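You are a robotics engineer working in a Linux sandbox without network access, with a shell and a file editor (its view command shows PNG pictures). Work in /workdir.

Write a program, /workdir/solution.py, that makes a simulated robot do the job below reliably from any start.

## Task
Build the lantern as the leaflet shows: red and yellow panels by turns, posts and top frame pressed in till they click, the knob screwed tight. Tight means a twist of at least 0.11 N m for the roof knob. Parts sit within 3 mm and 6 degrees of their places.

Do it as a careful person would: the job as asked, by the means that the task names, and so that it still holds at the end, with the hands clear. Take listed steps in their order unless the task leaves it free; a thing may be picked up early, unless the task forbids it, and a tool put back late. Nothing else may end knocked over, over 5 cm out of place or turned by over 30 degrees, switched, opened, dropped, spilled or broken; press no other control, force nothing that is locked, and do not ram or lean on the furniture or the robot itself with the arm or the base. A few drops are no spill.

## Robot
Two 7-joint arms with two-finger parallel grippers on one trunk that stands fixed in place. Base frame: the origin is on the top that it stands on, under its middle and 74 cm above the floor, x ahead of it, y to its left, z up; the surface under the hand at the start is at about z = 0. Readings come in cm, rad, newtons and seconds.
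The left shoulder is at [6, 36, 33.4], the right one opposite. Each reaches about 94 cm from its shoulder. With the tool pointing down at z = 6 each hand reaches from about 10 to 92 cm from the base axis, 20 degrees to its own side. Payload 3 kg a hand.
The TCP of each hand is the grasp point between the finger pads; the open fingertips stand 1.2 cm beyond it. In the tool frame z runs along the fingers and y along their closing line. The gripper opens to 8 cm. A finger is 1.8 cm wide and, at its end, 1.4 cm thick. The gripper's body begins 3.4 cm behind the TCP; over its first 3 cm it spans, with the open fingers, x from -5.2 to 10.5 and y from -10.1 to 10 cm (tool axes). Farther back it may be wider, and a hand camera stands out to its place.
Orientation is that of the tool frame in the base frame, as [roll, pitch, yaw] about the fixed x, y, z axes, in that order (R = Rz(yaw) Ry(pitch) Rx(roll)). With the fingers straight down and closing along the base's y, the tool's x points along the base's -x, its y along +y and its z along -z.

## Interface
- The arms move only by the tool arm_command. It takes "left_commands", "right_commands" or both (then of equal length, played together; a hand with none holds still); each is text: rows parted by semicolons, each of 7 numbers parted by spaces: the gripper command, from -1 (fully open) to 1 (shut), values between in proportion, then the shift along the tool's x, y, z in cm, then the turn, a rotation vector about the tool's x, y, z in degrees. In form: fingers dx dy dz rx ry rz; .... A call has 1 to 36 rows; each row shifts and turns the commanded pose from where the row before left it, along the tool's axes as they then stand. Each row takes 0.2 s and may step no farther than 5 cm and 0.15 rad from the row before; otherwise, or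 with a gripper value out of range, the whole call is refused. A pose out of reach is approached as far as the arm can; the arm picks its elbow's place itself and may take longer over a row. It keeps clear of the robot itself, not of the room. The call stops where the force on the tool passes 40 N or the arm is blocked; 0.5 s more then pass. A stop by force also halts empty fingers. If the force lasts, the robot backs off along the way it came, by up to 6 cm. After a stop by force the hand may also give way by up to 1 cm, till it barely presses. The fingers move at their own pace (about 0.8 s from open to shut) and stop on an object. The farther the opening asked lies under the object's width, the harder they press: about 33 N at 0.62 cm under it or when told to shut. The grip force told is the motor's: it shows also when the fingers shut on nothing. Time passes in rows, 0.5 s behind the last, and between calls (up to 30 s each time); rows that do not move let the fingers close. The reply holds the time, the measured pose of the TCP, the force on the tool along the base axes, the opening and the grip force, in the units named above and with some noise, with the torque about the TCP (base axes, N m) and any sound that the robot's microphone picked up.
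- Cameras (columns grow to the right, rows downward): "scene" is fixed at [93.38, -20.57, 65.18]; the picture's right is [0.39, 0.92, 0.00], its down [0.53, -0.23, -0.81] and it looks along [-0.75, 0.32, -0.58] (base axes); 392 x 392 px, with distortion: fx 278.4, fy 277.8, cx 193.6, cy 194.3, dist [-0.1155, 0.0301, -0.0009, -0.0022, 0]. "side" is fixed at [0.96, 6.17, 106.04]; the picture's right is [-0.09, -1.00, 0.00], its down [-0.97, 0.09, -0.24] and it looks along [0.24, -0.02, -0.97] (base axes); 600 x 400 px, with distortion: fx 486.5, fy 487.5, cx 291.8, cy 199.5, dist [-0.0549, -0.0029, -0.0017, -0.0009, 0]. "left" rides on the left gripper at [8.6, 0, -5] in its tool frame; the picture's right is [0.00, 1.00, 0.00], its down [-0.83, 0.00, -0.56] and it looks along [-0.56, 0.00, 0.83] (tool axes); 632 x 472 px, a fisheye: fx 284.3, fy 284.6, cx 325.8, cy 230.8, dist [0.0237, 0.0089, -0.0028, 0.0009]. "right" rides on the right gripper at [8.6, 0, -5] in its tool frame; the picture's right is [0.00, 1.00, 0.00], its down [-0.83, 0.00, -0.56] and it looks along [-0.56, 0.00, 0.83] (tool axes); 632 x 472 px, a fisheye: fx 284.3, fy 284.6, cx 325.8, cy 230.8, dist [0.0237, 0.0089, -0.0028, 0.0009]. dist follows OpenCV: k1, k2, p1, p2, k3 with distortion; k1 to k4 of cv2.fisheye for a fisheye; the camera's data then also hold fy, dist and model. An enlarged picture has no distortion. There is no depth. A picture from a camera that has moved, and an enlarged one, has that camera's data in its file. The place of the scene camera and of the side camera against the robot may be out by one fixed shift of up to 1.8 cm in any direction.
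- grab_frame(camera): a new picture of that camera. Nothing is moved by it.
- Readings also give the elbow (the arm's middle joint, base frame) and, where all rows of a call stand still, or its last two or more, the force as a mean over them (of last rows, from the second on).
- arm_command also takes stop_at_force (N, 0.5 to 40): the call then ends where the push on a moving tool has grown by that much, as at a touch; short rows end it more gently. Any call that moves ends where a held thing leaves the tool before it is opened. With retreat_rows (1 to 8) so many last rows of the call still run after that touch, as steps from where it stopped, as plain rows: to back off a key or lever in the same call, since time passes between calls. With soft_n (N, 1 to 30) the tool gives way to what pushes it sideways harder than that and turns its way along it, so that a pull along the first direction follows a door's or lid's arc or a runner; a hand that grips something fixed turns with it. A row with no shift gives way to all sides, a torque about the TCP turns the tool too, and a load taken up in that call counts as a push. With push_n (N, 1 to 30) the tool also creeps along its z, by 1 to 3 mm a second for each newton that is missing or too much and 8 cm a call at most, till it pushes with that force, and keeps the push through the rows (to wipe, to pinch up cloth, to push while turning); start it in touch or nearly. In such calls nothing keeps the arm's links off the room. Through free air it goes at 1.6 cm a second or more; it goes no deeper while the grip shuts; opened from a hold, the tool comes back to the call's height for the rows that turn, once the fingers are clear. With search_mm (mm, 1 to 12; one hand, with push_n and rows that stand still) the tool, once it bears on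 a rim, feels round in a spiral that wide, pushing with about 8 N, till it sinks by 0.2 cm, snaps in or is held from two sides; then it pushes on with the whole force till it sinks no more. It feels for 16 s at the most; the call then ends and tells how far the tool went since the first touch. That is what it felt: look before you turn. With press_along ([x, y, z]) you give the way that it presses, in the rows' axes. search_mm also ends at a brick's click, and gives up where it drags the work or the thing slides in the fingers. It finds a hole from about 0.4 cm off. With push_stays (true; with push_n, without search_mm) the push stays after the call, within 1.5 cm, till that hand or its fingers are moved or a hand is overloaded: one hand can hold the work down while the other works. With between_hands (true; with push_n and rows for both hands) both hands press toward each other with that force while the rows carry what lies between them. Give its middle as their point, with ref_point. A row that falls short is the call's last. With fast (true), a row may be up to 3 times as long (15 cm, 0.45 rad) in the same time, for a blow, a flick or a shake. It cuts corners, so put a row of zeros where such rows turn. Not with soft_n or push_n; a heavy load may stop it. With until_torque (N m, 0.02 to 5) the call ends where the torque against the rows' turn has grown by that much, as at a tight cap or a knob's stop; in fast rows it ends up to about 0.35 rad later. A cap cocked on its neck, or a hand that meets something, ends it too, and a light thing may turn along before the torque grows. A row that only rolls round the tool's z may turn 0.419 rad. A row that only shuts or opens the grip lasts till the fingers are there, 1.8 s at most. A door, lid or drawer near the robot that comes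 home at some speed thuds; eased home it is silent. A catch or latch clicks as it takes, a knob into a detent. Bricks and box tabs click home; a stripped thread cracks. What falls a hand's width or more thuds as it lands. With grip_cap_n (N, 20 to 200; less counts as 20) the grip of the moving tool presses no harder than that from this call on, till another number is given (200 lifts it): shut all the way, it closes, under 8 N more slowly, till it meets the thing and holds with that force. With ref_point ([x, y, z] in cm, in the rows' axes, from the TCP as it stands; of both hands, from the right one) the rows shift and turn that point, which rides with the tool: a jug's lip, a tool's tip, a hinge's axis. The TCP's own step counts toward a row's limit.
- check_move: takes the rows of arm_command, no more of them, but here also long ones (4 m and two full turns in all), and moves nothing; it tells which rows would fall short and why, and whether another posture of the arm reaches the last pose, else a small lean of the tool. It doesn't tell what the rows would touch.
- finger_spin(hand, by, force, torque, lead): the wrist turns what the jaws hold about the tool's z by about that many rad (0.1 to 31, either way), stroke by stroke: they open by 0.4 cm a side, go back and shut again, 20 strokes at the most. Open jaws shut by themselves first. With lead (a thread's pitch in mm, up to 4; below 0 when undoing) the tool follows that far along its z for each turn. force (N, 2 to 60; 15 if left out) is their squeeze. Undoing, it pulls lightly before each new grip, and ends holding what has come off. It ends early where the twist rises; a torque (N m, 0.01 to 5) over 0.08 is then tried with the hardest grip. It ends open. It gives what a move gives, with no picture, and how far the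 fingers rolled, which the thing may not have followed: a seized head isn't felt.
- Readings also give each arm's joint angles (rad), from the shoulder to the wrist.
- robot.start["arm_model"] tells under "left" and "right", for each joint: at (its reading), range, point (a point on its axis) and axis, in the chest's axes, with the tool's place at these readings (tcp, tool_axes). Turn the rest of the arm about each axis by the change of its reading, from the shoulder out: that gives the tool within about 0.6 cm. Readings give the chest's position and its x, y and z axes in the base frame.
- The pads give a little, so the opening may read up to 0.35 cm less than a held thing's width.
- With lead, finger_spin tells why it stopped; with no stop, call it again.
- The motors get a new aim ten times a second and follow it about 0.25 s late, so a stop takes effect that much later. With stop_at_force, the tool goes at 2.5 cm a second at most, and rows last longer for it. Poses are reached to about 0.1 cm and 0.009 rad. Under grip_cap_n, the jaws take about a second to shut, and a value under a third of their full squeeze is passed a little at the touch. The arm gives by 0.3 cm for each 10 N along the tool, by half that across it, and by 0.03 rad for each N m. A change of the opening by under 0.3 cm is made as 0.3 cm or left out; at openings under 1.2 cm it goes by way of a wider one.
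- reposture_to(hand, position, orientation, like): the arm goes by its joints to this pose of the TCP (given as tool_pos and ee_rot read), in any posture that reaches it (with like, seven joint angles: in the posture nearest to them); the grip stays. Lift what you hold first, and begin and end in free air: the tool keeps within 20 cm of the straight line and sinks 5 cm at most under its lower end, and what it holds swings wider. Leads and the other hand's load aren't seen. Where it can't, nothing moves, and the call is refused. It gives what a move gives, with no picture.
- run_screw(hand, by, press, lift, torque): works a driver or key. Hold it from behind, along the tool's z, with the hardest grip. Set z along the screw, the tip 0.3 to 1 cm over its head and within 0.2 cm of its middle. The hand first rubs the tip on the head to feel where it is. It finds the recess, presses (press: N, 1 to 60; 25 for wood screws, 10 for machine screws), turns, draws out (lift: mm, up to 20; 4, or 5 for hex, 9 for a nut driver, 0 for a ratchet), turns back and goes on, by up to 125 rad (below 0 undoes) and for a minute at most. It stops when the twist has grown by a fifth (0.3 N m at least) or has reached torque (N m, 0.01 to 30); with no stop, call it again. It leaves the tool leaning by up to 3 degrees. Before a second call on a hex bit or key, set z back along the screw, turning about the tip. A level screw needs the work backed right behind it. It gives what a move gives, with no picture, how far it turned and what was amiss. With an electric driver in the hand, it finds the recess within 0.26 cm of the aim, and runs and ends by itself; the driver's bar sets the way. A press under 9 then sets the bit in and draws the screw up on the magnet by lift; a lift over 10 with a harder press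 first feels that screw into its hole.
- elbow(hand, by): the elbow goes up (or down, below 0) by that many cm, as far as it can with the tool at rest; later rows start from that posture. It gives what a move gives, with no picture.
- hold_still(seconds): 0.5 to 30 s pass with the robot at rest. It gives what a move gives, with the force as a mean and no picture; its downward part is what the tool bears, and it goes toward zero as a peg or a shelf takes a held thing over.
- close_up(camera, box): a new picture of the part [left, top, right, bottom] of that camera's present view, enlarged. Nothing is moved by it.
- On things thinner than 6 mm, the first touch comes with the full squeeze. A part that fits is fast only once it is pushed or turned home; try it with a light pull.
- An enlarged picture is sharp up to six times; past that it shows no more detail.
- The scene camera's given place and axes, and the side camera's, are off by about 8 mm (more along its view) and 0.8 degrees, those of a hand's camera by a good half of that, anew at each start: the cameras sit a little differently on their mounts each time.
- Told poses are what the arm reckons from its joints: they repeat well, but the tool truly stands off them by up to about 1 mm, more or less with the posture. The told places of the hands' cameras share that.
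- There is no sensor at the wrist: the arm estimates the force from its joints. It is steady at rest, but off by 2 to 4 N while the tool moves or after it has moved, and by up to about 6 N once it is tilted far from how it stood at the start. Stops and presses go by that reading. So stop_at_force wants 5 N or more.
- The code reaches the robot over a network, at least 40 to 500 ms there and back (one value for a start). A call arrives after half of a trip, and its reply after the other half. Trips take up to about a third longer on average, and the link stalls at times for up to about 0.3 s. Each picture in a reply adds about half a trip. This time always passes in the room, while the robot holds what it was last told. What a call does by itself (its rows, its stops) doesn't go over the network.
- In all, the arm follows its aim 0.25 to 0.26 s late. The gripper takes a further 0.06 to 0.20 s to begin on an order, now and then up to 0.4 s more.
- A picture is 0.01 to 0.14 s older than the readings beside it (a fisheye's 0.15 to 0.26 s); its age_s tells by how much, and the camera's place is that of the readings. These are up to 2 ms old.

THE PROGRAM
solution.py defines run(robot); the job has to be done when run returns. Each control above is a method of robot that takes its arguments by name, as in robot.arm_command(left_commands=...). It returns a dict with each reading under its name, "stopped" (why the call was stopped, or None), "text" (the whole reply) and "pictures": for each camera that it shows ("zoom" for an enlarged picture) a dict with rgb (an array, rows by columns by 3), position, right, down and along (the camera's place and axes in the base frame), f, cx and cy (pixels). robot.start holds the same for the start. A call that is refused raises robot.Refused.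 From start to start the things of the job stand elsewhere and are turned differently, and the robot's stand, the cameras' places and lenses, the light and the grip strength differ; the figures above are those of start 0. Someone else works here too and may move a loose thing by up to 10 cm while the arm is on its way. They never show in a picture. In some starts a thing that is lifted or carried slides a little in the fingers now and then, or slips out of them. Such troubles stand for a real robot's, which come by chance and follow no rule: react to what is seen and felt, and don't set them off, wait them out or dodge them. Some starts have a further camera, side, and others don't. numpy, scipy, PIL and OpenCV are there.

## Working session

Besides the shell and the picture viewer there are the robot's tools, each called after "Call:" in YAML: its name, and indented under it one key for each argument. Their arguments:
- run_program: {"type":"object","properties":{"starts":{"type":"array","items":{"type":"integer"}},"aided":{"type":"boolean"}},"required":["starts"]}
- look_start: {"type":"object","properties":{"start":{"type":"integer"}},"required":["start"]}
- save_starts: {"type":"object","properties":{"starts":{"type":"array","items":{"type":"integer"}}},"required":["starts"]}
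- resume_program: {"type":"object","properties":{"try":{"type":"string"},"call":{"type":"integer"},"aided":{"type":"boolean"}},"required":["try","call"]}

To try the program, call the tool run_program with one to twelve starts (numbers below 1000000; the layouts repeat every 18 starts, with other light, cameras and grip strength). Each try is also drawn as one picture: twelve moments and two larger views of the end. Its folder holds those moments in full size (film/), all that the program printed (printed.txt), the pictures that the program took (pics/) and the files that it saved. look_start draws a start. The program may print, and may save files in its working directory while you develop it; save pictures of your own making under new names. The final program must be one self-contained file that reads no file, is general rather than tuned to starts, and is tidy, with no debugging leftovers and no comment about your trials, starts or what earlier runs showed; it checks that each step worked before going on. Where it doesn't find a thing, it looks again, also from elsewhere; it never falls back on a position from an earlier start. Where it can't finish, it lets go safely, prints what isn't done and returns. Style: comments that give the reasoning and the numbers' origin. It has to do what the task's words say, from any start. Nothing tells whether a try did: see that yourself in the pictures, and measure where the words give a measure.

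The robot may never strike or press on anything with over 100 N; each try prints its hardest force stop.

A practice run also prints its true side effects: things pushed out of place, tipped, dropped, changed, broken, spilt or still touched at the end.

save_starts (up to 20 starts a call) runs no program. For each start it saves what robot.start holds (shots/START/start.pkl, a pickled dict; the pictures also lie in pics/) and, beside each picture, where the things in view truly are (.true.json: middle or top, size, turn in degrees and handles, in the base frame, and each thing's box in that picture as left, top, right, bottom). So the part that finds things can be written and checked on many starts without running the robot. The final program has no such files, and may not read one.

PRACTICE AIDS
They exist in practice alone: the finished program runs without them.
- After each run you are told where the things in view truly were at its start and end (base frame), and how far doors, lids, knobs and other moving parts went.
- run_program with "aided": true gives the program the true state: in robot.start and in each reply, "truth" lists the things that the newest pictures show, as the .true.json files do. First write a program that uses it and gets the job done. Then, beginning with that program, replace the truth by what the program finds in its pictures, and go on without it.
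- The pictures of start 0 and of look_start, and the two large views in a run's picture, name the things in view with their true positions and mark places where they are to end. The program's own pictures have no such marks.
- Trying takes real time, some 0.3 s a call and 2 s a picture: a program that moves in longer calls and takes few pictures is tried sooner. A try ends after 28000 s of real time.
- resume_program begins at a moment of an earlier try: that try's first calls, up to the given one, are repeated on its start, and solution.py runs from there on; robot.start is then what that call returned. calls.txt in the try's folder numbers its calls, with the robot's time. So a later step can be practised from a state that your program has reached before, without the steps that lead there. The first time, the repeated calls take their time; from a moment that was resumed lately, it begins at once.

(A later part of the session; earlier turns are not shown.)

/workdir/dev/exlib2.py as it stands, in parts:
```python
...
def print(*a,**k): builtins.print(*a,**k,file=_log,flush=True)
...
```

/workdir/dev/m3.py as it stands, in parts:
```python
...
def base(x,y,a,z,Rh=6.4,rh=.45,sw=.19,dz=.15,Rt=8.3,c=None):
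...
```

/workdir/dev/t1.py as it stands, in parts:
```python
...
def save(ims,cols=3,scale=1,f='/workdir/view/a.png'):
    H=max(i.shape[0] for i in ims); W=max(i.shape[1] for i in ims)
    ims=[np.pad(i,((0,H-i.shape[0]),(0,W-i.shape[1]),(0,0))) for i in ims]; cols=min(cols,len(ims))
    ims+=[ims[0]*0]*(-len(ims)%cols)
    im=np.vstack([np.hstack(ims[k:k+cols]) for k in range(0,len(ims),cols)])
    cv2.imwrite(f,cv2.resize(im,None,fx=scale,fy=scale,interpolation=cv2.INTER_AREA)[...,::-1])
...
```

Call:
run_program:
  starts: [240,241,242,243,244,245,246,247,248,249,250,251]

```text
start 240: the program ran to its end; ended at 2633 s after 1509 calls; force stops 1, the hardest at 44 N; side effects: none; picture: runs/060_start240/film.png
truly, at the start (base frame, cm): lantern base middle [35.8, 0.6, 1.2], turned -85.0 degrees; candle holder middle [60.6, 40.7, 1.4], turned -104.0 degrees; battery candle middle [13.2, 25.3, 3.5], turned -119.0 degrees; fish panel middle [24.4, 35.5, 6.1], turned -90.0 degrees; blossom panel middle [33.1, 35.5, 6.1], turned -90.0 degrees; fish panel middle [28.6, 35.5, 6.1], turned -90.0 degrees; blossom panel middle [37.3, 35.5, 6.1], turned -90.0 degrees; fish panel middle [41.5, 35.5, 6.1], turned -90.0 degrees; blossom panel middle [45.4, 35.5, 6.1], turned -90.0 degrees; lantern roof middle [36.1, -21.6, 2.9], turned -89.0 degrees; lantern post middle [22.4, -36.2, 6.7], turned -89.0 degrees; lantern post middle [26.6, -36.1, 6.7], turned -89.0 degrees; lantern post middle [30.8, -36.0, 6.7], turned -89.0 degrees; lantern post middle [35.0, -36.0, 6.7], turned -89.0 degrees; lantern post middle [39.2, -35.9, 6.7], turned -89.0 degrees; lantern post middle [43.4, -35.8, 6.7], turned -89.0 degrees
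truly, at the end (base frame, cm): lantern base middle [35.8, 0.7, 1.2], turned -83.0 degrees; candle holder middle [35.8, 0.7, 2.6], turned -154.0 degrees; battery candle middle [35.8, 0.7, 5.0], turned 142.0 degrees; fish panel middle [39.0, -3.5, 6.7], turned -143.0 degrees; blossom panel middle [41.0, 1.2, 6.7], turned -83.0 degrees; fish panel middle [37.9, 5.5, 6.7], turned -23.0 degrees; blossom panel middle [33.8, -4.1, 6.7], turned -23.0 degrees; fish panel middle [30.6, 0.0, 6.7], turned -82.0 degrees; blossom panel middle [32.6, 4.8, 6.7], turned 37.0 degrees; lantern roof middle [35.9, 0.6, 15.9], turned 82.0 degrees; lantern post middle [41.3, -1.7, 7.3], turned -144.0 degrees; lantern post middle [40.6, 4.3, 7.3], turned -8.0 degrees; lantern post middle [35.1, 6.6, 7.3], turned -144.0 degrees; lantern post middle [30.3, 3.0, 7.3], turned -38.0 degrees; lantern post middle [36.5, -5.3, 7.3], turned -83.0 degrees; lantern post middle [31.0, -2.9, 7.3], turned -68.0 degrees
Trying again: the candle holder slipped out.
Trying again: the candle isn't where it was.
Trying again: in this posture the arm couldn't lift the red panel out.
The lantern is built.

start 241: the program ran to its end; ended at 1702 s after 1040 calls; force stops 1, the hardest at 40 N; side effects: none; picture: runs/060_start241/film.png
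truly, at the start (base frame, cm): lantern base middle [33.1, -4.9, 1.2], turned -88.0 degrees; candle holder middle [23.5, 42.8, 1.4], turned 28.0 degrees; battery candle middle [16.8, -5.2, 3.5], turned -140.0 degrees; fish panel middle [24.4, 30.5, 6.1], turned -90.0 degrees; blossom panel middle [33.0, 30.5, 6.1], turned -90.0 degrees; fish panel middle [28.6, 30.5, 6.1], turned -90.0 degrees; blossom panel middle [37.2, 30.5, 6.1], turned -90.0 degrees; fish panel middle [41.4, 30.5, 6.1], turned -90.0 degrees; blossom panel middle [45.4, 30.5, 6.1], turned -90.0 degrees; lantern roof middle [36.5, -27.2, 2.9], turned -90.0 degrees; lantern post middle [22.5, -41.5, 6.7], turned -90.0 degrees; lantern post middle [26.7, -41.5, 6.7], turned -90.0 degrees; lantern post middle [30.9, -41.5, 6.7], turned -90.0 degrees; lantern post middle [35.1, -41.5, 6.7], turned -90.0 degrees; lantern post middle [39.3, -41.5, 6.7], turned -90.0 degrees; lantern post middle [43.5, -41.5, 6.7], turned -90.0 degrees
truly, at the end (base frame, cm): lantern base middle [32.9, -4.9, 1.2], turned -86.0 degrees; candle holder middle [32.8, -4.9, 2.6], turned 26.0 degrees; battery candle middle [32.9, -5.0, 5.0], turned 134.0 degrees; fish panel middle [35.9, -9.2, 6.7], turned 35.0 degrees; blossom panel middle [30.7, -9.5, 6.7], turned 154.0 degrees; fish panel middle [35.1, -0.3, 6.7], turned 154.0 degrees; blossom panel middle [38.0, -4.5, 6.7], turned -86.0 degrees; fish panel middle [27.7, -5.3, 6.7], turned 94.0 degrees; blossom panel middle [29.9, -0.7, 6.7], turned -146.0 degrees; lantern roof middle [32.9, -5.0, 15.9], turned -36.0 degrees; lantern post middle [37.8, -1.5, 7.3], turned -40.0 degrees; lantern post middle [32.4, 1.0, 7.3], turned -26.0 degrees; lantern post middle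 [33.3, -10.9, 7.3], turned -56.0 degrees; lantern post middle [27.9, -8.3, 7.3], turned -11.0 degrees; lantern post middle [27.5, -2.4, 7.3], turned -11.0 degrees; lantern post middle [38.3, -7.5, 7.3], turned -86.0 degrees
Trying again: the post isn't where it was.
The lantern is built.

start 242: the program ran to its end; ended at 1933 s after 1138 calls; force stops 0; side effects: none; picture: runs/060_start242/film.png
truly, at the start (base frame, cm): lantern base middle [33.8, 6.5, 1.2], turned -90.0 degrees; candle holder middle [10.4, 22.1, 1.4], turned -77.0 degrees; battery candle middle [26.6, 27.6, 4.1], turned 7.0 degrees; fish panel middle [23.4, 40.5, 6.1], turned -90.0 degrees; blossom panel middle [32.1, 40.6, 6.1], turned -90.0 degrees; fish panel middle [27.6, 40.6, 6.1], turned -90.0 degrees; blossom panel middle [36.3, 40.6, 6.1], turned -90.0 degrees; fish panel middle [40.5, 40.7, 6.1], turned -90.0 degrees; blossom panel middle [44.4, 40.7, 6.1], turned -90.0 degrees; lantern roof middle [36.5, -17.2, 2.9], turned -90.0 degrees; lantern post middle [22.5, -31.5, 6.7], turned -90.0 degrees; lantern post middle [26.7, -31.5, 6.7], turned -90.0 degrees; lantern post middle [30.9, -31.5, 6.7], turned -90.0 degrees; lantern post middle [35.1, -31.5, 6.7], turned -90.0 degrees; lantern post middle [39.3, -31.5, 6.7], turned -90.0 degrees; lantern post middle [43.5, -31.5, 6.7], turned -90.0 degrees
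truly, at the end (base frame, cm): lantern base middle [33.6, 6.3, 1.2], turned -88.0 degrees; candle holder middle [33.6, 6.3, 2.6], turned -159.0 degrees; battery candle middle [33.7, 6.3, 5.0], turned 128.0 degrees; fish panel middle [28.4, 6.0, 6.7], turned 92.0 degrees; blossom panel middle [30.8, 10.8, 6.7], turned -148.0 degrees; fish panel middle [36.0, 10.9, 6.7], turned 152.0 degrees; blossom panel middle [38.8, 6.5, 6.7], turned -88.0 degrees; fish panel middle [36.5, 1.9, 6.7], turned 32.0 degrees; blossom panel middle [31.2, 1.7, 6.7], turned 152.0 degrees; lantern roof middle [33.7, 6.2, 15.9], turned 92.0 degrees; lantern post middle [28.3, 9.1, 7.3], turned 152.0 degrees; lantern post middle [33.4, 12.3, 7.3], turned -147.0 degrees; lantern post middle [39.0, 3.5, 7.3], turned -13.0 degrees; lantern post middle [38.7, 9.5, 7.3], turned -178.0 degrees; lantern post middle [33.9, 0.3, 7.3], turned 95.0 degrees; lantern post middle [28.6, 3.1, 7.3], turned 122.0 degrees
Looking again: the base isn't where it was seen.
The lantern is built.

start 243: the program ran to its end; ended at 1976 s after 1327 calls; force stops 0; side effects: none; picture: runs/060_start243/film.png
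truly, at the start (base frame, cm): lantern base middle [27.5, 5.7, 1.2], turned -88.0 degrees; candle holder middle [9.4, 20.1, 1.4], turned -74.0 degrees; battery candle middle [12.9, -0.9, 3.5], turned -32.0 degrees; fish panel middle [19.4, 40.5, 6.1], turned -90.0 degrees; blossom panel middle [28.0, 40.5, 6.1], turned -90.0 degrees; fish panel middle [23.6, 40.5, 6.1], turned -90.0 degrees; blossom panel middle [32.2, 40.5, 6.1], turned -90.0 degrees; fish panel middle [36.4, 40.5, 6.1], turned -90.0 degrees; blossom panel middle [40.4, 40.5, 6.1], turned -90.0 degrees; lantern roof middle [31.5, -17.2, 2.9], turned -90.0 degrees; lantern post middle [17.5, -31.5, 6.7], turned -90.0 degrees; lantern post middle [21.7, -31.5, 6.7], turned -90.0 degrees; lantern post middle [25.9, -31.5, 6.7], turned -90.0 degrees; lantern post middle [30.1, -31.5, 6.7], turned -90.0 degrees; lantern post middle [34.3, -31.5, 6.7], turned -90.0 degrees; lantern post middle [38.5, -31.5, 6.7], turned -90.0 degrees
truly, at the end (base frame, cm): lantern base middle [27.6, 5.8, 1.2], turned -87.0 degrees; candle holder middle [27.6, 5.9, 2.6], turned -172.0 degrees; battery candle middle [27.7, 5.9, 5.0], turned -45.0 degrees; fish panel middle [22.4, 5.5, 6.7], turned 93.0 degrees; blossom panel middle [24.9, 10.1, 6.7], turned -147.0 degrees; fish panel middle [30.0, 10.5, 6.7], turned -27.0 degrees; blossom panel middle [25.2, 1.2, 6.7], turned 153.0 degrees; fish panel middle [30.3, 1.4, 6.7], turned -147.0 degrees; blossom panel middle [32.8, 6.1, 6.7], turned -86.0 degrees; lantern roof middle [27.6, 5.8, 15.9], turned 93.0 degrees; lantern post middle [22.2, 8.6, 7.3], turned 167.0 degrees; lantern post middle [27.3, 11.8, 7.3], turned -132.0 degrees; lantern post middle [22.5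, 2.6, 7.3], turned 168.0 degrees; lantern post middle [32.6, 9.1, 7.3], turned 123.0 degrees; lantern post middle [32.9, 3.1, 7.3], turned 168.0 degrees; lantern post middle [27.9, -0.1, 7.3], turned -56.0 degrees
Trying again: in this posture the arm couldn't lift the yellow panel out.
The lantern is built.

start 244: the program ran to its end; ended at 1661 s after 1232 calls; force stops 1, the hardest at 40 N; side effects: none; picture: runs/060_start244/film.png
truly, at the start (base frame, cm): lantern base middle [30.5, 4.4, 1.2], turned -86.0 degrees; candle holder middle [32.0, 52.2, 1.4], turned -133.0 degrees; battery candle middle [57.4, 30.0, 3.5], turned 157.0 degrees; fish panel middle [19.4, 40.5, 6.1], turned -90.0 degrees; blossom panel middle [28.0, 40.5, 6.1], turned -90.0 degrees; fish panel middle [23.6, 40.5, 6.1], turned -90.0 degrees; blossom panel middle [32.2, 40.5, 6.1], turned -90.0 degrees; fish panel middle [36.4, 40.5, 6.1], turned -90.0 degrees; blossom panel middle [40.4, 40.5, 6.1], turned -90.0 degrees; lantern roof middle [31.5, -17.2, 2.9], turned -90.0 degrees; lantern post middle [17.5, -31.5, 6.7], turned -90.0 degrees; lantern post middle [21.7, -31.5, 6.7], turned -90.0 degrees; lantern post middle [25.9, -31.5, 6.7], turned -90.0 degrees; lantern post middle [30.1, -31.5, 6.7], turned -90.0 degrees; lantern post middle [34.3, -31.5, 6.7], turned -90.0 degrees; lantern post middle [38.5, -31.5, 6.7], turned -90.0 degrees
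truly, at the end (base frame, cm): lantern base middle [30.4, 4.1, 1.2], turned -81.0 degrees; candle holder middle [30.5, 4.1, 2.6], turned 116.0 degrees; battery candle middle [30.5, 3.9, 5.0], turned 8.0 degrees; fish panel middle [25.3, 3.3, 6.7], turned -81.0 degrees; blossom panel middle [27.3, 8.0, 6.7], turned -141.0 degrees; fish panel middle [32.3, 9.0, 6.7], turned 159.0 degrees; blossom panel middle [35.6, 4.9, 6.7], turned 99.0 degrees; fish panel middle [33.7, 0.1, 6.7], turned 38.0 degrees; blossom panel middle [28.6, -0.8, 6.7], turned -22.0 degrees; lantern roof middle [30.4, 4.0, 15.9], turned -138.0 degrees; lantern post middle [24.8, 6.3, 7.3], turned 173.0 degrees; lantern post middle [29.5, 10.0, 7.3], turned -110.0 degrees; lantern post middle [35.1, 7.9, 7.3], turned -172.0 degrees; lantern post middle [36.0, 1.9, 7.3], turned 129.0 degrees; lantern post middle [31.3, -1.8, 7.3], turned -52.0 degrees; lantern post middle [25.7, 0.4, 7.3], turned -36.0 degrees
The lantern is built.

start 245: the program ran to its end; ended at 2517 s after 1635 calls; force stops 0; side effects: none; picture: runs/060_start245/film.png
truly, at the start (base frame, cm): lantern base middle [36.5, 5.5, 1.2], turned -87.0 degrees; candle holder middle [20.2, 13.4, 1.4], turned 142.0 degrees; battery candle middle [18.7, 40.3, 3.5], turned 101.0 degrees; fish panel middle [29.4, 40.5, 6.1], turned -90.0 degrees; blossom panel middle [38.0, 40.5, 6.1], turned -90.0 degrees; fish panel middle [33.6, 40.5, 6.1], turned -90.0 degrees; blossom panel middle [42.2, 40.5, 6.1], turned -90.0 degrees; fish panel middle [46.4, 40.5, 6.1], turned -90.0 degrees; blossom panel middle [50.4, 40.5, 6.1], turned -90.0 degrees; lantern roof middle [40.9, -15.8, 2.9], turned 6.0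 degrees; lantern post middle [27.5, -31.5, 6.7], turned -90.0 degrees; lantern post middle [31.7, -31.5, 6.7], turned -90.0 degrees; lantern post middle [35.9, -31.5, 6.7], turned -90.0 degrees; lantern post middle [40.1, -31.5, 6.7], turned -90.0 degrees; lantern post middle [44.3, -31.5, 6.7], turned -90.0 degrees; lantern post middle [48.5, -31.5, 6.7], turned -90.0 degrees
truly, at the end (base frame, cm): lantern base middle [36.4, 5.6, 1.2], turned -86.0 degrees; candle holder middle [36.4, 5.5, 2.6], turned -53.0 degrees; battery candle middle [36.5, 5.5, 5.0], turned 56.0 degrees; fish panel middle [38.7, 10.2, 6.7], turned 154.0 degrees; blossom panel middle [33.6, 9.7, 6.7], turned -146.0 degrees; fish panel middle [39.2, 1.2, 6.7], turned 34.0 degrees; blossom panel middle [41.4, 6.0, 6.7], turned -86.0 degrees; fish panel middle [31.3, 5.2, 6.7], turned 94.0 degrees; blossom panel middle [34.1, 0.9, 6.7], turned 154.0 degrees; lantern roof middle [36.4, 5.7, 15.9], turned 115.0 degrees; lantern post middle [36.0, 11.6, 7.3], turned -160.0 degrees; lantern post middle [41.8, 2.9, 7.3], turned 50.0 degrees; lantern post middle [41.4, 8.9, 7.3], turned 20.0 degrees; lantern post middle [31.0, 8.2, 7.3], turned 140.0 degrees; lantern post middle [36.8, -0.4, 7.3], turned -57.0 degrees; lantern post middle [31.4, 2.2, 7.3], turned 64.0 degrees
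Trying again: the candle doesn't go in.
The lantern is built.

start 246: the program ran to its end; ended at 2051 s after 1361 calls; force stops 0; side effects: none; picture: runs/060_start246/film.png
truly, at the start (base frame, cm): lantern base middle [32.5, -0.9, 1.2], turned -87.0 degrees; candle holder middle [5.0, 8.2, 1.4], turned -172.0 degrees; battery candle middle [20.5, 5.9, 3.5], turned -101.0 degrees; fish panel middle [23.8, 37.8, 6.1], turned -95.0 degrees; blossom panel middle [32.4, 37.0, 6.1], turned -95.0 degrees; fish panel middle [28.0, 37.4, 6.1], turned -95.0 degrees; blossom panel middle [36.6, 36.6, 6.1], turned -95.0 degrees; fish panel middle [40.8, 36.3, 6.1], turned -95.0 degrees; blossom panel middle [44.7, 35.9, 6.1], turned -95.0 degrees; lantern roof middle [36.5, -22.2, 2.9], turned -90.0 degrees; lantern post middle [22.5, -36.5, 6.7], turned -90.0 degrees; lantern post middle [26.7, -36.5, 6.7], turned -90.0 degrees; lantern post middle [30.9, -36.5, 6.7], turned -90.0 degrees; lantern post middle [35.1, -36.5, 6.7], turned -90.0 degrees; lantern post middle [39.3, -36.5, 6.7], turned -90.0 degrees; lantern post middle [43.5, -36.5, 6.7], turned -90.0 degrees
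truly, at the end (base frame, cm): lantern base middle [32.5, -1.0, 1.2], turned -87.0 degrees; candle holder middle [32.4, -1.0, 2.6], turned -17.0 degrees; battery candle middle [32.5, -1.1, 5.0], turned 30.0 degrees; fish panel middle [35.3, -5.3, 6.7], turned -147.0 degrees; blossom panel middle [37.7, -0.7, 6.7], turned -87.0 degrees; fish panel middle [34.7, 3.4, 6.7], turned -27.0 degrees; blossom panel middle [30.2, -5.5, 6.7], turned 153.0 degrees; fish panel middle [27.3, -1.2, 6.7], turned -88.0 degrees; blossom panel middle [29.7, 3.4, 6.7], turned -147.0 degrees; lantern roof middle [32.5, -1.0, 15.9], turned 109.0 degrees; lantern post middle [37.8, -3.7, 7.3], turned -132.0 degrees; lantern post middle [37.5, 2.3, 7.3], turned -147.0 degrees; lantern post middle [32.2, 5.0, 7.3], turned -148.0 degrees; lantern post middle [27.4, -4.2, 7.3], turned -102.0 degrees; lantern post middle [27.1, 1.8, 7.3], turned 62.0 degrees; lantern post middle [32.7, -7.0, 7.3], turned -42.0 degrees
The lantern is built.

start 247: the program ran to its end; ended at 1986 s after 1329 calls; force stops 1, the hardest at 40 N; side effects: none; picture: runs/060_start247/film.png
truly, at the start (base frame, cm): lantern base middle [39.4, -6.1, 1.2], turned -89.0 degrees; candle holder middle [18.1, 17.8, 1.4], turned -63.0 degrees; battery candle middle [20.0, -1.0, 3.5], turned -52.0 degrees; fish panel middle [29.4, 30.5, 6.1], turned -90.0 degrees; blossom panel middle [38.0, 30.5, 6.1], turned -90.0 degrees; fish panel middle [33.6, 30.5, 6.1], turned -90.0 degrees; blossom panel middle [42.2, 30.5, 6.1], turned -90.0 degrees; fish panel middle [46.4, 30.5, 6.1], turned -90.0 degrees; blossom panel middle [50.4, 30.5, 6.1], turned -90.0 degrees; lantern roof middle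 [41.5, -27.2, 2.9], turned -90.0 degrees; lantern post middle [27.5, -41.5, 6.7], turned -90.0 degrees; lantern post middle [31.7, -41.5, 6.7], turned -90.0 degrees; lantern post middle [35.9, -41.5, 6.7], turned -90.0 degrees; lantern post middle [40.1, -41.5, 6.7], turned -90.0 degrees; lantern post middle [44.3, -41.5, 6.7], turned -90.0 degrees; lantern post middle [48.5, -41.5, 6.7], turned -90.0 degrees
truly, at the end (base frame, cm): lantern base middle [39.1, -6.2, 1.2], turned -89.0 degrees; candle holder middle [39.1, -6.2, 2.6], turned -15.0 degrees; battery candle middle [39.2, -6.2, 5.0], turned 114.0 degrees; fish panel middle [41.8, -10.7, 6.7], turned -149.0 degrees; blossom panel middle [44.3, -6.2, 6.7], turned -88.0 degrees; fish panel middle [41.6, -1.8, 6.7], turned -29.0 degrees; blossom panel middle [36.6, -10.8, 6.7], turned 151.0 degrees; fish panel middle [34.0, -6.3, 6.7], turned 92.0 degrees; blossom panel middle [36.4, -1.6, 6.7], turned -149.0 degrees; lantern roof middle [39.1, -6.3, 15.9], turned 166.0 degrees; lantern post middle [44.3, -3.1, 7.3], turned -59.0 degrees; lantern post middle [39.0, -0.2, 7.3], turned -30.0 degrees; lantern post middle [34.0, -9.3, 7.3], turned -104.0 degrees; lantern post middle [44.4, -9.1, 7.3], turned 134.0 degrees; lantern post middle [39.3, -12.2, 7.3], turned -164.0 degrees; lantern post middle [33.9, -3.3, 7.3], turned 60.0 degrees
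Trying again: the red panel slipped out.
The lantern is built.

start 248: the program ran to its end; ended at 2114 s after 1456 calls; force stops 0; side effects: none; picture: runs/060_start248/film.png
truly, at the start (base frame, cm): lantern base middle [35.4, -10.0, 1.2], turned -98.0 degrees; candle holder middle [57.1, 15.3, 1.4], turned 140.0 degrees; battery candle middle [12.1, 8.0, 3.5], turned 154.0 degrees; fish panel middle [24.4, 25.5, 6.1], turned -90.0 degrees; blossom panel middle [33.1, 25.5, 6.1], turned -90.0 degrees; fish panel middle [28.6, 25.5, 6.1], turned -90.0 degrees; blossom panel middle [37.3, 25.5, 6.1], turned -90.0 degrees; fish panel middle [41.5, 25.5, 6.1], turned -90.0 degrees; blossom panel middle [45.4, 25.5, 6.1], turned -90.0 degrees; lantern roof middle [29.4, -32.8, 2.9], turned -165.0 degrees; lantern post middle [22.5, -46.5, 6.7], turned -90.0 degrees; lantern post middle [26.7, -46.5, 6.7], turned -90.0 degrees; lantern post middle [30.9, -46.5, 6.7], turned -90.0 degrees; lantern post middle [35.1, -46.5, 6.7], turned -90.0 degrees; lantern post middle [39.3, -46.5, 6.7], turned -90.0 degrees; lantern post middle [43.5, -46.5, 6.7], turned -90.0 degrees
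truly, at the end (base frame, cm): lantern base middle [35.4, -9.9, 1.2], turned -93.0 degrees; candle holder middle [35.4, -9.9, 2.6], turned -96.0 degrees; battery candle middle [35.4, -9.9, 5.0], turned -149.0 degrees; fish panel middle [37.8, -14.3, 6.7], turned 27.0 degrees; blossom panel middle [32.6, -14.2, 6.7], turned -33.0 degrees; fish panel middle [38.2, -5.5, 6.7], turned 147.0 degrees; blossom panel middle [40.6, -10.0, 6.7], turned -93.0 degrees; fish panel middle [30.3, -9.7, 6.7], turned 87.0 degrees; blossom panel middle [33.1, -5.2, 6.7], turned -152.0 degrees; lantern roof middle [35.5, -9.8, 15.9], turned -63.0 degrees; lantern post middle [40.8, -7.1, 7.3], turned -17.0 degrees; lantern post middle [30.4, -6.6, 7.3], turned 73.0 degrees; lantern post middle [30.1, -12.6, 7.3], turned 42.0 degrees; lantern post middle [35.2, -15.9, 7.3], turned -33.0 degrees; lantern post middle [40.5, -13.1, 7.3], turned -3.0 degrees; lantern post middle [35.7, -3.9, 7.3], turned -48.0 degrees
Trying again: the red panel doesn't go in.
The lantern is built.

start 249: the program ran to its end; ended at 1905 s after 1179 calls; force stops 0; side effects: none; picture: runs/060_start249/film.png
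truly, at the start (base frame, cm): lantern base middle [36.5, -4.7, 1.2], turned -98.0 degrees; candle holder middle [30.0, 17.2, 2.0], turned 47.0 degrees; battery candle middle [14.5, -0.6, 3.5], turned 73.0 degrees; fish panel middle [29.4, 30.5, 6.1], turned -90.0 degrees; blossom panel middle [38.0, 30.5, 6.1], turned -90.0 degrees; fish panel middle [33.6, 30.5, 6.1], turned -90.0 degrees; blossom panel middle [42.2, 30.5, 6.1], turned -90.0 degrees; fish panel middle [46.4, 30.5, 6.1], turned -90.0 degrees; blossom panel middle [50.4, 30.5, 6.1], turned -90.0 degrees; lantern roof middle [31.5, -28.8, 3.4], turned -166.0 degrees; lantern post middle [27.5, -41.5, 6.7], turned -90.0 degrees; lantern post middle [31.7, -41.5, 6.7], turned -90.0 degrees; lantern post middle [35.9, -41.5, 6.7], turned -90.0 degrees; lantern post middle [40.1, -41.5, 6.7], turned -90.0 degrees; lantern post middle [44.3, -41.5, 6.7], turned -90.0 degrees; lantern post middle [48.5, -41.5, 6.7], turned -90.0 degrees
truly, at the end (base frame, cm): lantern base middle [36.4, -4.5, 1.2], turned -96.0 degrees; candle holder middle [36.5, -4.5, 2.6], turned 117.0 degrees; battery candle middle [36.5, -4.5, 5.0], turned 156.0 degrees; fish panel middle [38.5, -9.3, 6.7], turned 24.0 degrees; blossom panel middle [41.6, -5.1, 6.7], turned -97.0 degrees; fish panel middle [39.5, -0.3, 6.7], turned 144.0 degrees; blossom panel middle [33.3, -8.7, 6.7], turned -36.0 degrees; fish panel middle [31.5, -4.0, 6.7], turned 84.0 degrees; blossom panel middle [34.3, 0.2, 6.7], turned 24.0 degrees; lantern roof middle [36.5, -4.6, 15.9], turned -111.0 degrees; lantern post middle [41.9, -2.1, 7.3], turned -67.0 degrees; lantern post middle [37.1, 1.4, 7.3], turned 22.0 degrees; lantern post middle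 [31.0, -6.9, 7.3], turned 37.0 degrees; lantern post middle [35.8, -10.5, 7.3], turned -22.0 degrees; lantern post middle [41.3, -8.1, 7.3], turned -52.0 degrees; lantern post middle [31.6, -1.0, 7.3], turned -171.0 degrees
The lantern is built.

start 250: the program ran to its end; ended at 1982 s after 1368 calls; force stops 0; side effects: none; picture: runs/060_start250/film.png
truly, at the start (base frame, cm): lantern base middle [39.0, 0.0, 1.2], turned -90.0 degrees; candle holder middle [25.4, -2.7, 1.4], turned -48.0 degrees; battery candle middle [14.7, 24.1, 3.5], turned 100.0 degrees; fish panel middle [26.7, 35.2, 6.1], turned -88.0 degrees; blossom panel middle [35.3, 35.5, 6.1], turned -88.0 degrees; fish panel middle [30.9, 35.3, 6.1], turned -88.0 degrees; blossom panel middle [39.5, 35.6, 6.1], turned -88.0 degrees; fish panel middle [43.7, 35.7, 6.1], turned -88.0 degrees; blossom panel middle [47.7, 35.8, 6.1], turned -88.0 degrees; lantern roof middle [42.0, -21.1, 2.9], turned -91.0 degrees; lantern post middle [27.8, -35.2, 6.7], turned -91.0 degrees; lantern post middle [32.0, -35.2, 6.7], turned -91.0 degrees; lantern post middle [36.2, -35.3, 6.7], turned -91.0 degrees; lantern post middle [40.4, -35.4, 6.7], turned -91.0 degrees; lantern post middle [44.6, -35.5, 6.7], turned -91.0 degrees; lantern post middle [48.8, -35.5, 6.7], turned -91.0 degrees
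truly, at the end (base frame, cm): lantern base middle [38.7, -0.1, 1.2], turned -86.0 degrees; candle holder middle [38.7, -0.1, 2.6], turned -147.0 degrees; battery candle middle [38.7, -0.1, 5.0], turned 12.0 degrees; fish panel middle [41.6, -4.6, 6.7], turned -146.0 degrees; blossom panel middle [43.9, 0.3, 6.7], turned -85.0 degrees; fish panel middle [40.9, 4.6, 6.7], turned 154.0 degrees; blossom panel middle [36.5, -4.8, 6.7], turned -25.0 degrees; fish panel middle [33.5, -0.5, 6.7], turned 95.0 degrees; blossom panel middle [35.8, 4.2, 6.7], turned 34.0 degrees; lantern roof middle [38.7, -0.1, 15.9], turned -32.0 degrees; lantern post middle [43.7, 3.3, 7.3], turned -10.0 degrees; lantern post middle [38.2, 5.9, 7.3], turned -56.0 degrees; lantern post middle [44.1, -2.7, 7.3], turned 125.0 degrees; lantern post middle [33.3, 2.5, 7.3], turned 153.0 degrees; lantern post middle [39.2, -6.1, 7.3], turned -56.0 degrees; lantern post middle [33.7, -3.5, 7.3], turned 170.0 degrees
Trying again: the red panel doesn't go in.
Trying again: in this posture the arm couldn't lift the red panel out.
The lantern is built.

start 251: the program ran to its end; ended at 2705 s after 1752 calls; force stops 0; side effects: none; picture: runs/060_start251/film.png
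truly, at the start (base frame, cm): lantern base middle [27.8, -5.6, 1.2], turned -84.0 degrees; candle holder middle [42.5, 37.6, 1.4], turned -62.0 degrees; battery candle middle [0.2, 11.6, 3.5], turned -55.0 degrees; fish panel middle [19.4, 30.4, 6.1], turned -89.0 degrees; blossom panel middle [27.5, 30.4, 6.1], turned -89.0 degrees; fish panel middle [23.6, 30.4, 6.1], turned -89.0 degrees; blossom panel middle [31.7, 30.5, 6.1], turned -89.0 degrees; fish panel middle [35.9, 30.5, 6.1], turned -89.0 degrees; blossom panel middle [40.4, 30.6, 6.1], turned -89.0 degrees; lantern roof middle [31.1, -26.2, 2.9], turned 95.0 degrees; lantern post middle [17.5, -41.5, 6.7], turned -90.0 degrees; lantern post middle [21.7, -41.5, 6.7], turned -90.0 degrees; lantern post middle [25.9, -41.5, 6.7], turned -90.0 degrees; lantern post middle [30.1, -41.5, 6.7], turned -90.0 degrees; lantern post middle [34.3, -41.5, 6.7], turned -90.0 degrees; lantern post middle [38.5, -41.5, 6.7], turned -90.0 degrees
truly, at the end (base frame, cm): lantern base middle [27.7, -5.7, 1.2], turned -84.0 degrees; candle holder middle [27.6, -5.7, 2.6], turned -139.0 degrees; battery candle middle [27.7, -5.8, 5.0], turned 27.0 degrees; fish panel middle [22.5, -6.3, 6.7], turned -84.0 degrees; blossom panel middle [25.5, -10.5, 6.7], turned -24.0 degrees; fish panel middle [30.7, -10.0, 6.7], turned 36.0 degrees; blossom panel middle [32.8, -5.2, 6.7], turned -84.0 degrees; fish panel middle [29.7, -1.1, 6.7], turned -24.0 degrees; blossom panel middle [24.7, -1.5, 6.7], turned -144.0 degrees; lantern roof middle [27.7, -5.8, 15.9], turned -131.0 degrees; lantern post middle [22.8, -9.2, 7.3], turned 20.0 degrees; lantern post middle [32.5, -2.2, 7.3], turned -25.0 degrees; lantern post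 middle [27.1, 0.3, 7.3], turned -10.0 degrees; lantern post middle [28.2, -11.7, 7.3], turned -55.0 degrees; lantern post middle [33.1, -8.2, 7.3], turned -24.0 degrees; lantern post middle [22.2, -3.2, 7.3], turned -25.0 degrees
Trying again: in this posture the arm couldn't lift the post out.
The lantern is built.
```

```bash
cd /workdir && ls runs/060_start240 && ls runs/060_start240/film && cat runs/060_start240/printed.txt && head -5 runs/060_start240/calls.txt && tail -30 runs/060_start240/calls.txt | cut -c1-260; ls dev
```

```text
calls.txt
film
film.png
pics
printed.txt
solution.py
00_0s.png
01_53s.png
02_113s.png
03_254s.png
04_414s.png
05_640s.png
06_875s.png
07_1079s.png
08_1331s.png
09_1827s.png
10_2246s.png
11_2633s.png
Trying again: the candle holder slipped out.
Trying again: the candle isn't where it was.
Trying again: in this posture the arm couldn't lift the red panel out.
The lantern is built.
1 1.0 s arm_command
2 2.4 s arm_command
3 2.9 s check_move
4 4.6 s arm_command
5 8.6 s reposture_to
1480 2577.5 s check_move
1481 2579.5 s arm_command
1482 2579.9 s check_move
1483 2580.4 s check_move
1484 2583.8 s arm_command
1485 2585.3 s hold_still
1486 2585.8 s close_up
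1487 2588.4 s check_move
1488 2590.9 s arm_command
1489 2591.4 s check_move
1490 2591.9 s check_move
1491 2598.9 s arm_command
1492 2600.4 s hold_still
1493 2600.9 s close_up
1494 2603.0 s check_move
1495 2605.5 s arm_command
1496 2608.7 s reposture_to
1497 2609.1 s check_move
1498 2609.6 s check_move
1499 2613.1 s arm_command
1500 2614.6 s hold_still
1501 2615.0 s close_up
1502 2617.2 s check_move
1503 2617.6 s check_move
1504 2621.4 s arm_command
1505 2622.9 s hold_still
1506 2623.3 s close_up
1507 2624.5 s check_move
1508 2626.8 s arm_command
1509 2632.6 s reposture_to
all.py
b2.txt
b3.txt
bench.txt
bs.sh
build.py
cal.pkl
collect.py
cp.py
ed.py
ev.sh
exlib.py
exlib2.py
geo.py
h3.txt
harness.txt
kin.py
lg.py
lg.sh
m.py
m1.py
m2.py
m3.py
m4.py
m5.py
m6.py
m7.py
m8.py
m9.py
mont.py
mount0r.npy
mount16l.npy
mount16r.npy
probe1.txt
racks.py
rf.py
sl.sh
slip.py
stops.pkl
sv.py
t1.py
t10.py
t11.py
t12.py
t2.py
t20.py
t21.py
t22.py
t23.py
t3.py
t4.py
t5.py
t6.py
t7.py
t8.py
t9.py
truth.pkl
truth.py
unused.py
v1.py
v2.py
v3.py
worlds.pkl
```

View /workdir/runs/060_start240/film.png

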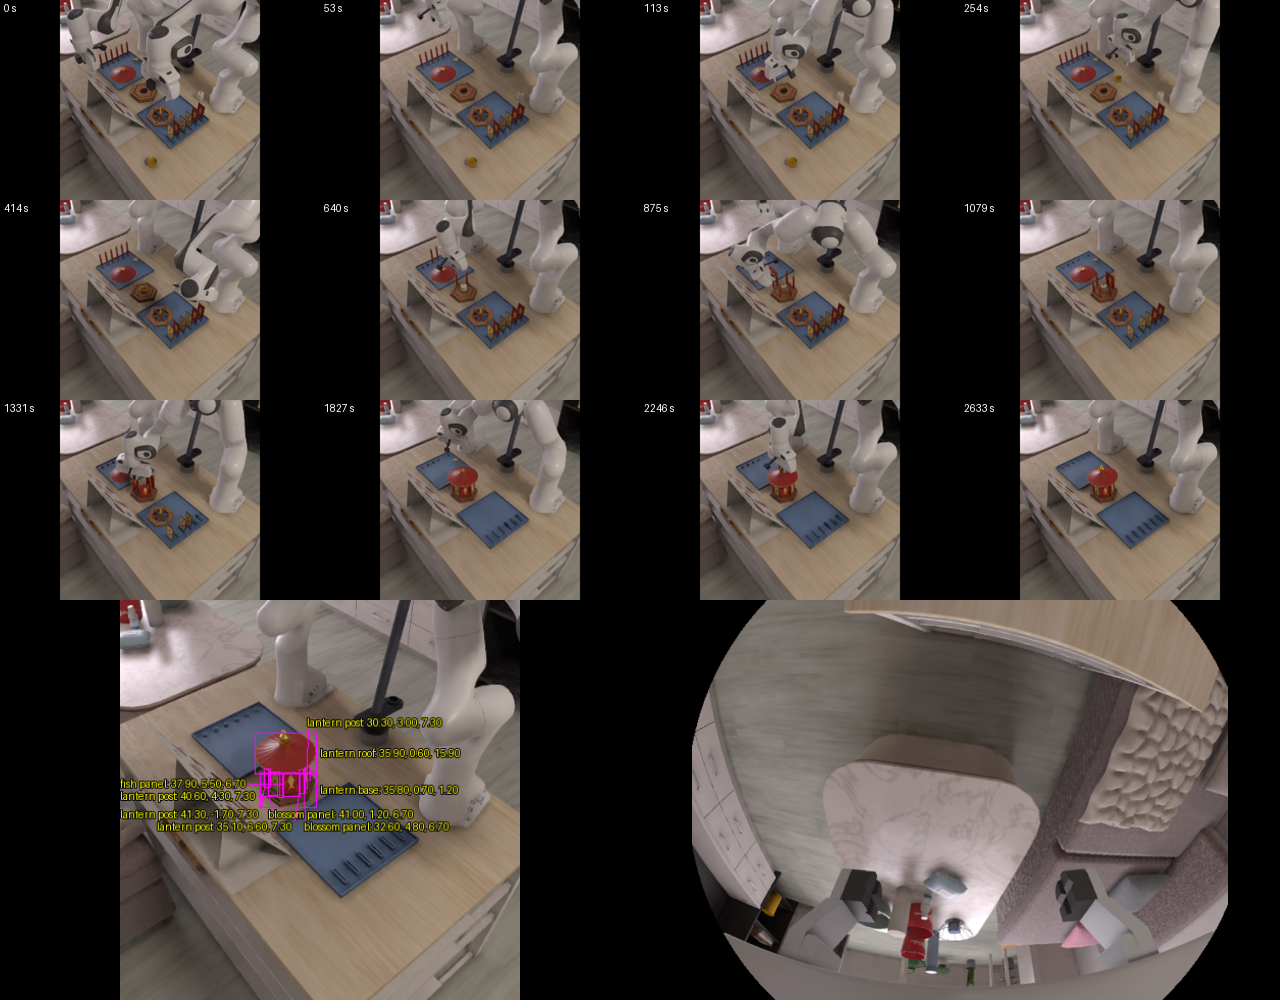

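```bash
cd /workdir && cat > /tmp/chk60.py <<'E'
import numpy as np
# base(x,y,turn), holder, candle, panels (colour,x,y,turn), roof, posts
D={
240:((35.8,.7,-83),(35.8,.7),(35.8,.7),[('f',39.0,-3.5,-143),('b',41.0,1.2,-83),('f',37.9,5.5,-23),('b',33.8,-4.1,-23),('f',30.6,0,-82),('b',32.6,4.8,37)],(35.9,.6),[(41.3,-1.7),(40.6,4.3),(35.1,6.6),(30.3,3),(36.5,-5.3),(31,-2.9)]),
241:((32.9,-4.9,-86),(32.8,-4.9),(32.9,-5),[('f',35.9,-9.2,35),('b',30.7,-9.5,154),('f',35.1,-.3,154),('b',38,-4.5,-86),('f',27.7,-5.3,94),('b',29.9,-.7,-146)],(32.9,-5),[(37.8,-1.5),(32.4,1),(33.3,-10.9),(27.9,-8.3),(27.5,-2.4),(38.3,-7.5)]),
242:((33.6,6.3,-88),(33.6,6.3),(33.7,6.3),[('f',28.4,6,92),('b',30.8,10.8,-148),('f',36,10.9,152),('b',38.8,6.5,-88),('f',36.5,1.9,32),('b',31.2,1.7,152)],(33.7,6.2),[(28.3,9.1),(33.4,12.3),(39,3.5),(38.7,9.5),(33.9,.3),(28.6,3.1)]),
243:((27.6,5.8,-87),(27.6,5.9),(27.7,5.9),[('f',22.4,5.5,93),('b',24.9,10.1,-147),('f',30,10.5,-27),('b',25.2,1.2,153),('f',30.3,1.4,-147),('b',32.8,6.1,-86)],(27.6,5.8),[(22.2,8.6),(27.3,11.8),(22.5,2.6),(32.6,9.1),(32.9,3.1),(27.9,-.1)]),
244:((30.4,4.1,-81),(30.5,4.1),(30.5,3.9),[('f',25.3,3.3,-81),('b',27.3,8,-141),('f',32.3,9,159),('b',35.6,4.9,99),('f',33.7,.1,38),('b',28.6,-.8,-22)],(30.4,4),[(24.8,6.3),(29.5,10),(35.1,7.9),(36,1.9),(31.3,-1.8),(25.7,.4)]),
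245:((36.4,5.6,-86),(36.4,5.5),(36.5,5.5),[('f',38.7,10.2,154),('b',33.6,9.7,-146),('f',39.2,1.2,34),('b',41.4,6,-86),('f',31.3,5.2,94),('b',34.1,.9,154)],(36.4,5.7),[(36,11.6),(41.8,2.9),(41.4,8.9),(31,8.2),(36.8,-.4),(31.4,2.2)]),
246:((32.5,-1,-87),(32.4,-1),(32.5,-1.1),[('f',35.3,-5.3,-147),('b',37.7,-.7,-87),('f',34.7,3.4,-27),('b',30.2,-5.5,153),('f',27.3,-1.2,-88),('b',29.7,3.4,-147)],(32.5,-1),[(37.8,-3.7),(37.5,2.3),(32.2,5),(27.4,-4.2),(27.1,1.8),(32.7,-7)]),
247:((39.1,-6.2,-89),(39.1,-6.2),(39.2,-6.2),[('f',41.8,-10.7,-149),('b',44.3,-6.2,-88),('f',41.6,-1.8,-29),('b',36.6,-10.8,151),('f',34,-6.3,92),('b',36.4,-1.6,-149)],(39.1,-6.3),[(44.3,-3.1),(39,-.2),(34,-9.3),(44.4,-9.1),(39.3,-12.2),(33.9,-3.3)]),
248:((35.4,-9.9,-93),(35.4,-9.9),(35.4,-9.9),[('f',37.8,-14.3,27),('b',32.6,-14.2,-33),('f',38.2,-5.5,147),('b',40.6,-10,-93),('f',30.3,-9.7,87),('b',33.1,-5.2,-152)],(35.5,-9.8),[(40.8,-7.1),(30.4,-6.6),(30.1,-12.6),(35.2,-15.9),(40.5,-13.1),(35.7,-3.9)]),
249:((36.4,-4.5,-96),(36.5,-4.5),(36.5,-4.5),[('f',38.5,-9.3,24),('b',41.6,-5.1,-97),('f',39.5,-.3,144),('b',33.3,-8.7,-36),('f',31.5,-4,84),('b',34.3,.2,24)],(36.5,-4.6),[(41.9,-2.1),(37.1,1.4),(31,-6.9),(35.8,-10.5),(41.3,-8.1),(31.6,-1)]),
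250:((38.7,-.1,-86),(38.7,-.1),(38.7,-.1),[('f',41.6,-4.6,-146),('b',43.9,.3,-85),('f',40.9,4.6,154),('b',36.5,-4.8,-25),('f',33.5,-.5,95),('b',35.8,4.2,34)],(38.7,-.1),[(43.7,3.3),(38.2,5.9),(44.1,-2.7),(33.3,2.5),(39.2,-6.1),(33.7,-3.5)]),
251:((27.7,-5.7,-84),(27.6,-5.7),(27.7,-5.8),[('f',22.5,-6.3,-84),('b',25.5,-10.5,-24),('f',30.7,-10,36),('b',32.8,-5.2,-84),('f',29.7,-1.1,-24),('b',24.7,-1.5,-144)],(27.7,-5.8),[(22.8,-9.2),(32.5,-2.2),(27.1,.3),(28.2,-11.7),(33.1,-8.2),(22.2,-3.2)]),
}
for s,(b,h,c,P,r,Q) in D.items():
    o=np.array(b[:2]); d=lambda p:np.linalg.norm(np.array(p)-o)
    out=[];cols={}
    for k,x,y,t in P:
        v=np.array([x,y])-o; a=np.degrees(np.arctan2(v[1],v[0])); i=round((a-(b[2]+90))/60); A=np.radians(b[2]+90+60*i)
        n=np.array([np.cos(A),np.sin(A)]); e=v-5.196*n
        out.append((np.linalg.norm(e),abs((t-b[2]-60*i+90)%180-90))); cols[i%6]=k
    pe=[]
    for p in Q:
        v=np.array(p)-o; a=np.degrees(np.arctan2(v[1],v[0])); A=np.radians(b[2]+60*round((a-b[2])/60)); pe.append(np.linalg.norm(v-6*np.array([np.cos(A),np.sin(A)])))
    print(s,''.join(cols[i] for i in range(6)),'panels mm',[round(10*e,1) for e,_ in out],'turn',max(t for _,t in out),'posts %.1f holder %.1f candle %.1f roof %.1f'%(10*max(pe),10*d(h),10*d(c),10*d(r)))
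E
python3 /tmp/chk60.py
python3 - <<'E'
from PIL import Image, ImageDraw
import glob
W=Image.new('RGB',(4*380,3*380))
for n,s in enumerate(range(240,252)):
    f=sorted(glob.glob(f'/workdir/runs/060_start{s}/film/*.png'))[-1]
    im=Image.open(f).convert('RGB'); im=im.resize((380,380)); ImageDraw.Draw(im).text((4,4),str(s),fill=(255,255,0))
    W.paste(im,(380*(n%4),380*(n//4)))
W.save('/tmp/ends60.png')
E
ls runs/060_start241/pics | tail -12; cmp solution.py runs/060_start240/solution.py && echo same
```

```text
240 bfbfbf panels mm [np.float64(0.9), np.float64(1.4), np.float64(0.7), np.float64(0.3), np.float64(0.8), np.float64(0.9)] turn 1 posts 0.6 holder 0.0 candle 0.0 roof 1.4
241 bfbfbf panels mm [np.float64(0.9), np.float64(1.0), np.float64(1.0), np.float64(0.9), np.float64(0.4), np.float64(1.4)] turn 1 posts 1.3 holder 1.0 candle 1.0 roof 1.0
242 bfbfbf panels mm [np.float64(1.2), np.float64(1.0), np.float64(0.4), np.float64(0.2), np.float64(1.5), np.float64(0.4)] turn 0 posts 1.0 holder 0.0 candle 1.0 roof 1.4
243 bfbfbf panels mm [np.float64(0.3), np.float64(1.4), np.float64(0.8), np.float64(0.5), np.float64(1.4), np.float64(0.3)] turn 1 posts 1.0 holder 1.0 candle 1.4 roof 0.0
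244 bfbfbf panels mm [np.float64(0.3), np.float64(2.2), np.float64(0.6), np.float64(0.7), np.float64(0.5), np.float64(0.8)] turn 1 posts 0.8 holder 1.0 candle 2.2 roof 1.0
245 bfbfbf panels mm [np.float64(0.7), np.float64(2.3), np.float64(1.4), np.float64(1.9), np.float64(0.9), np.float64(0.4)] turn 0 posts 0.7 holder 1.0 candle 1.4 roof 1.0
246 bfbfbf panels mm [np.float64(0.7), np.float64(0.3), np.float64(2.8), np.float64(1.4), np.float64(0.7), np.float64(0.5)] turn 1 posts 1.1 holder 1.0 candle 1.0 roof 0.0
247 bfbfbf panels mm [np.float64(0.5), np.float64(0.9), np.float64(1.5), np.float64(0.6), np.float64(1.0), np.float64(1.5)] turn 1 posts 1.0 holder 0.0 candle 1.0 roof 1.0
248 bfbfbf panels mm [np.float64(2.3), np.float64(0.7), np.float64(0.5), np.float64(1.7), np.float64(1.1), np.float64(0.9)] turn 1 posts 1.1 holder 0.0 candle 0.0 roof 1.4
249 bfbfbf panels mm [np.float64(0.5), np.float64(0.7), np.float64(0.5), np.float64(0.5), np.float64(2.7), np.float64(0.5)] turn 1 posts 1.0 holder 1.0 candle 1.0 roof 1.4
250 bfbfbf panels mm [np.float64(1.9), np.float64(0.4), np.float64(0.8), np.float64(0.8), np.float64(0.4), np.float64(0.1)] turn 1 posts 0.8 holder 0.0 candle 0.0 roof 0.0
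251 bfbfbf panels mm [np.float64(0.7), np.float64(1.0), np.float64(1.1), np.float64(0.8), np.float64(1.9), np.float64(0.5)] turn 0 posts 1.3 holder 1.0 candle 1.0 roof 1.0
926_zoom.json
926_zoom.png
934_zoom.json
934_zoom.png
946_zoom.json
946_zoom.png
957_zoom.json
957_zoom.png
966_zoom.json
966_zoom.png
977_zoom.json
977_zoom.png
same
```

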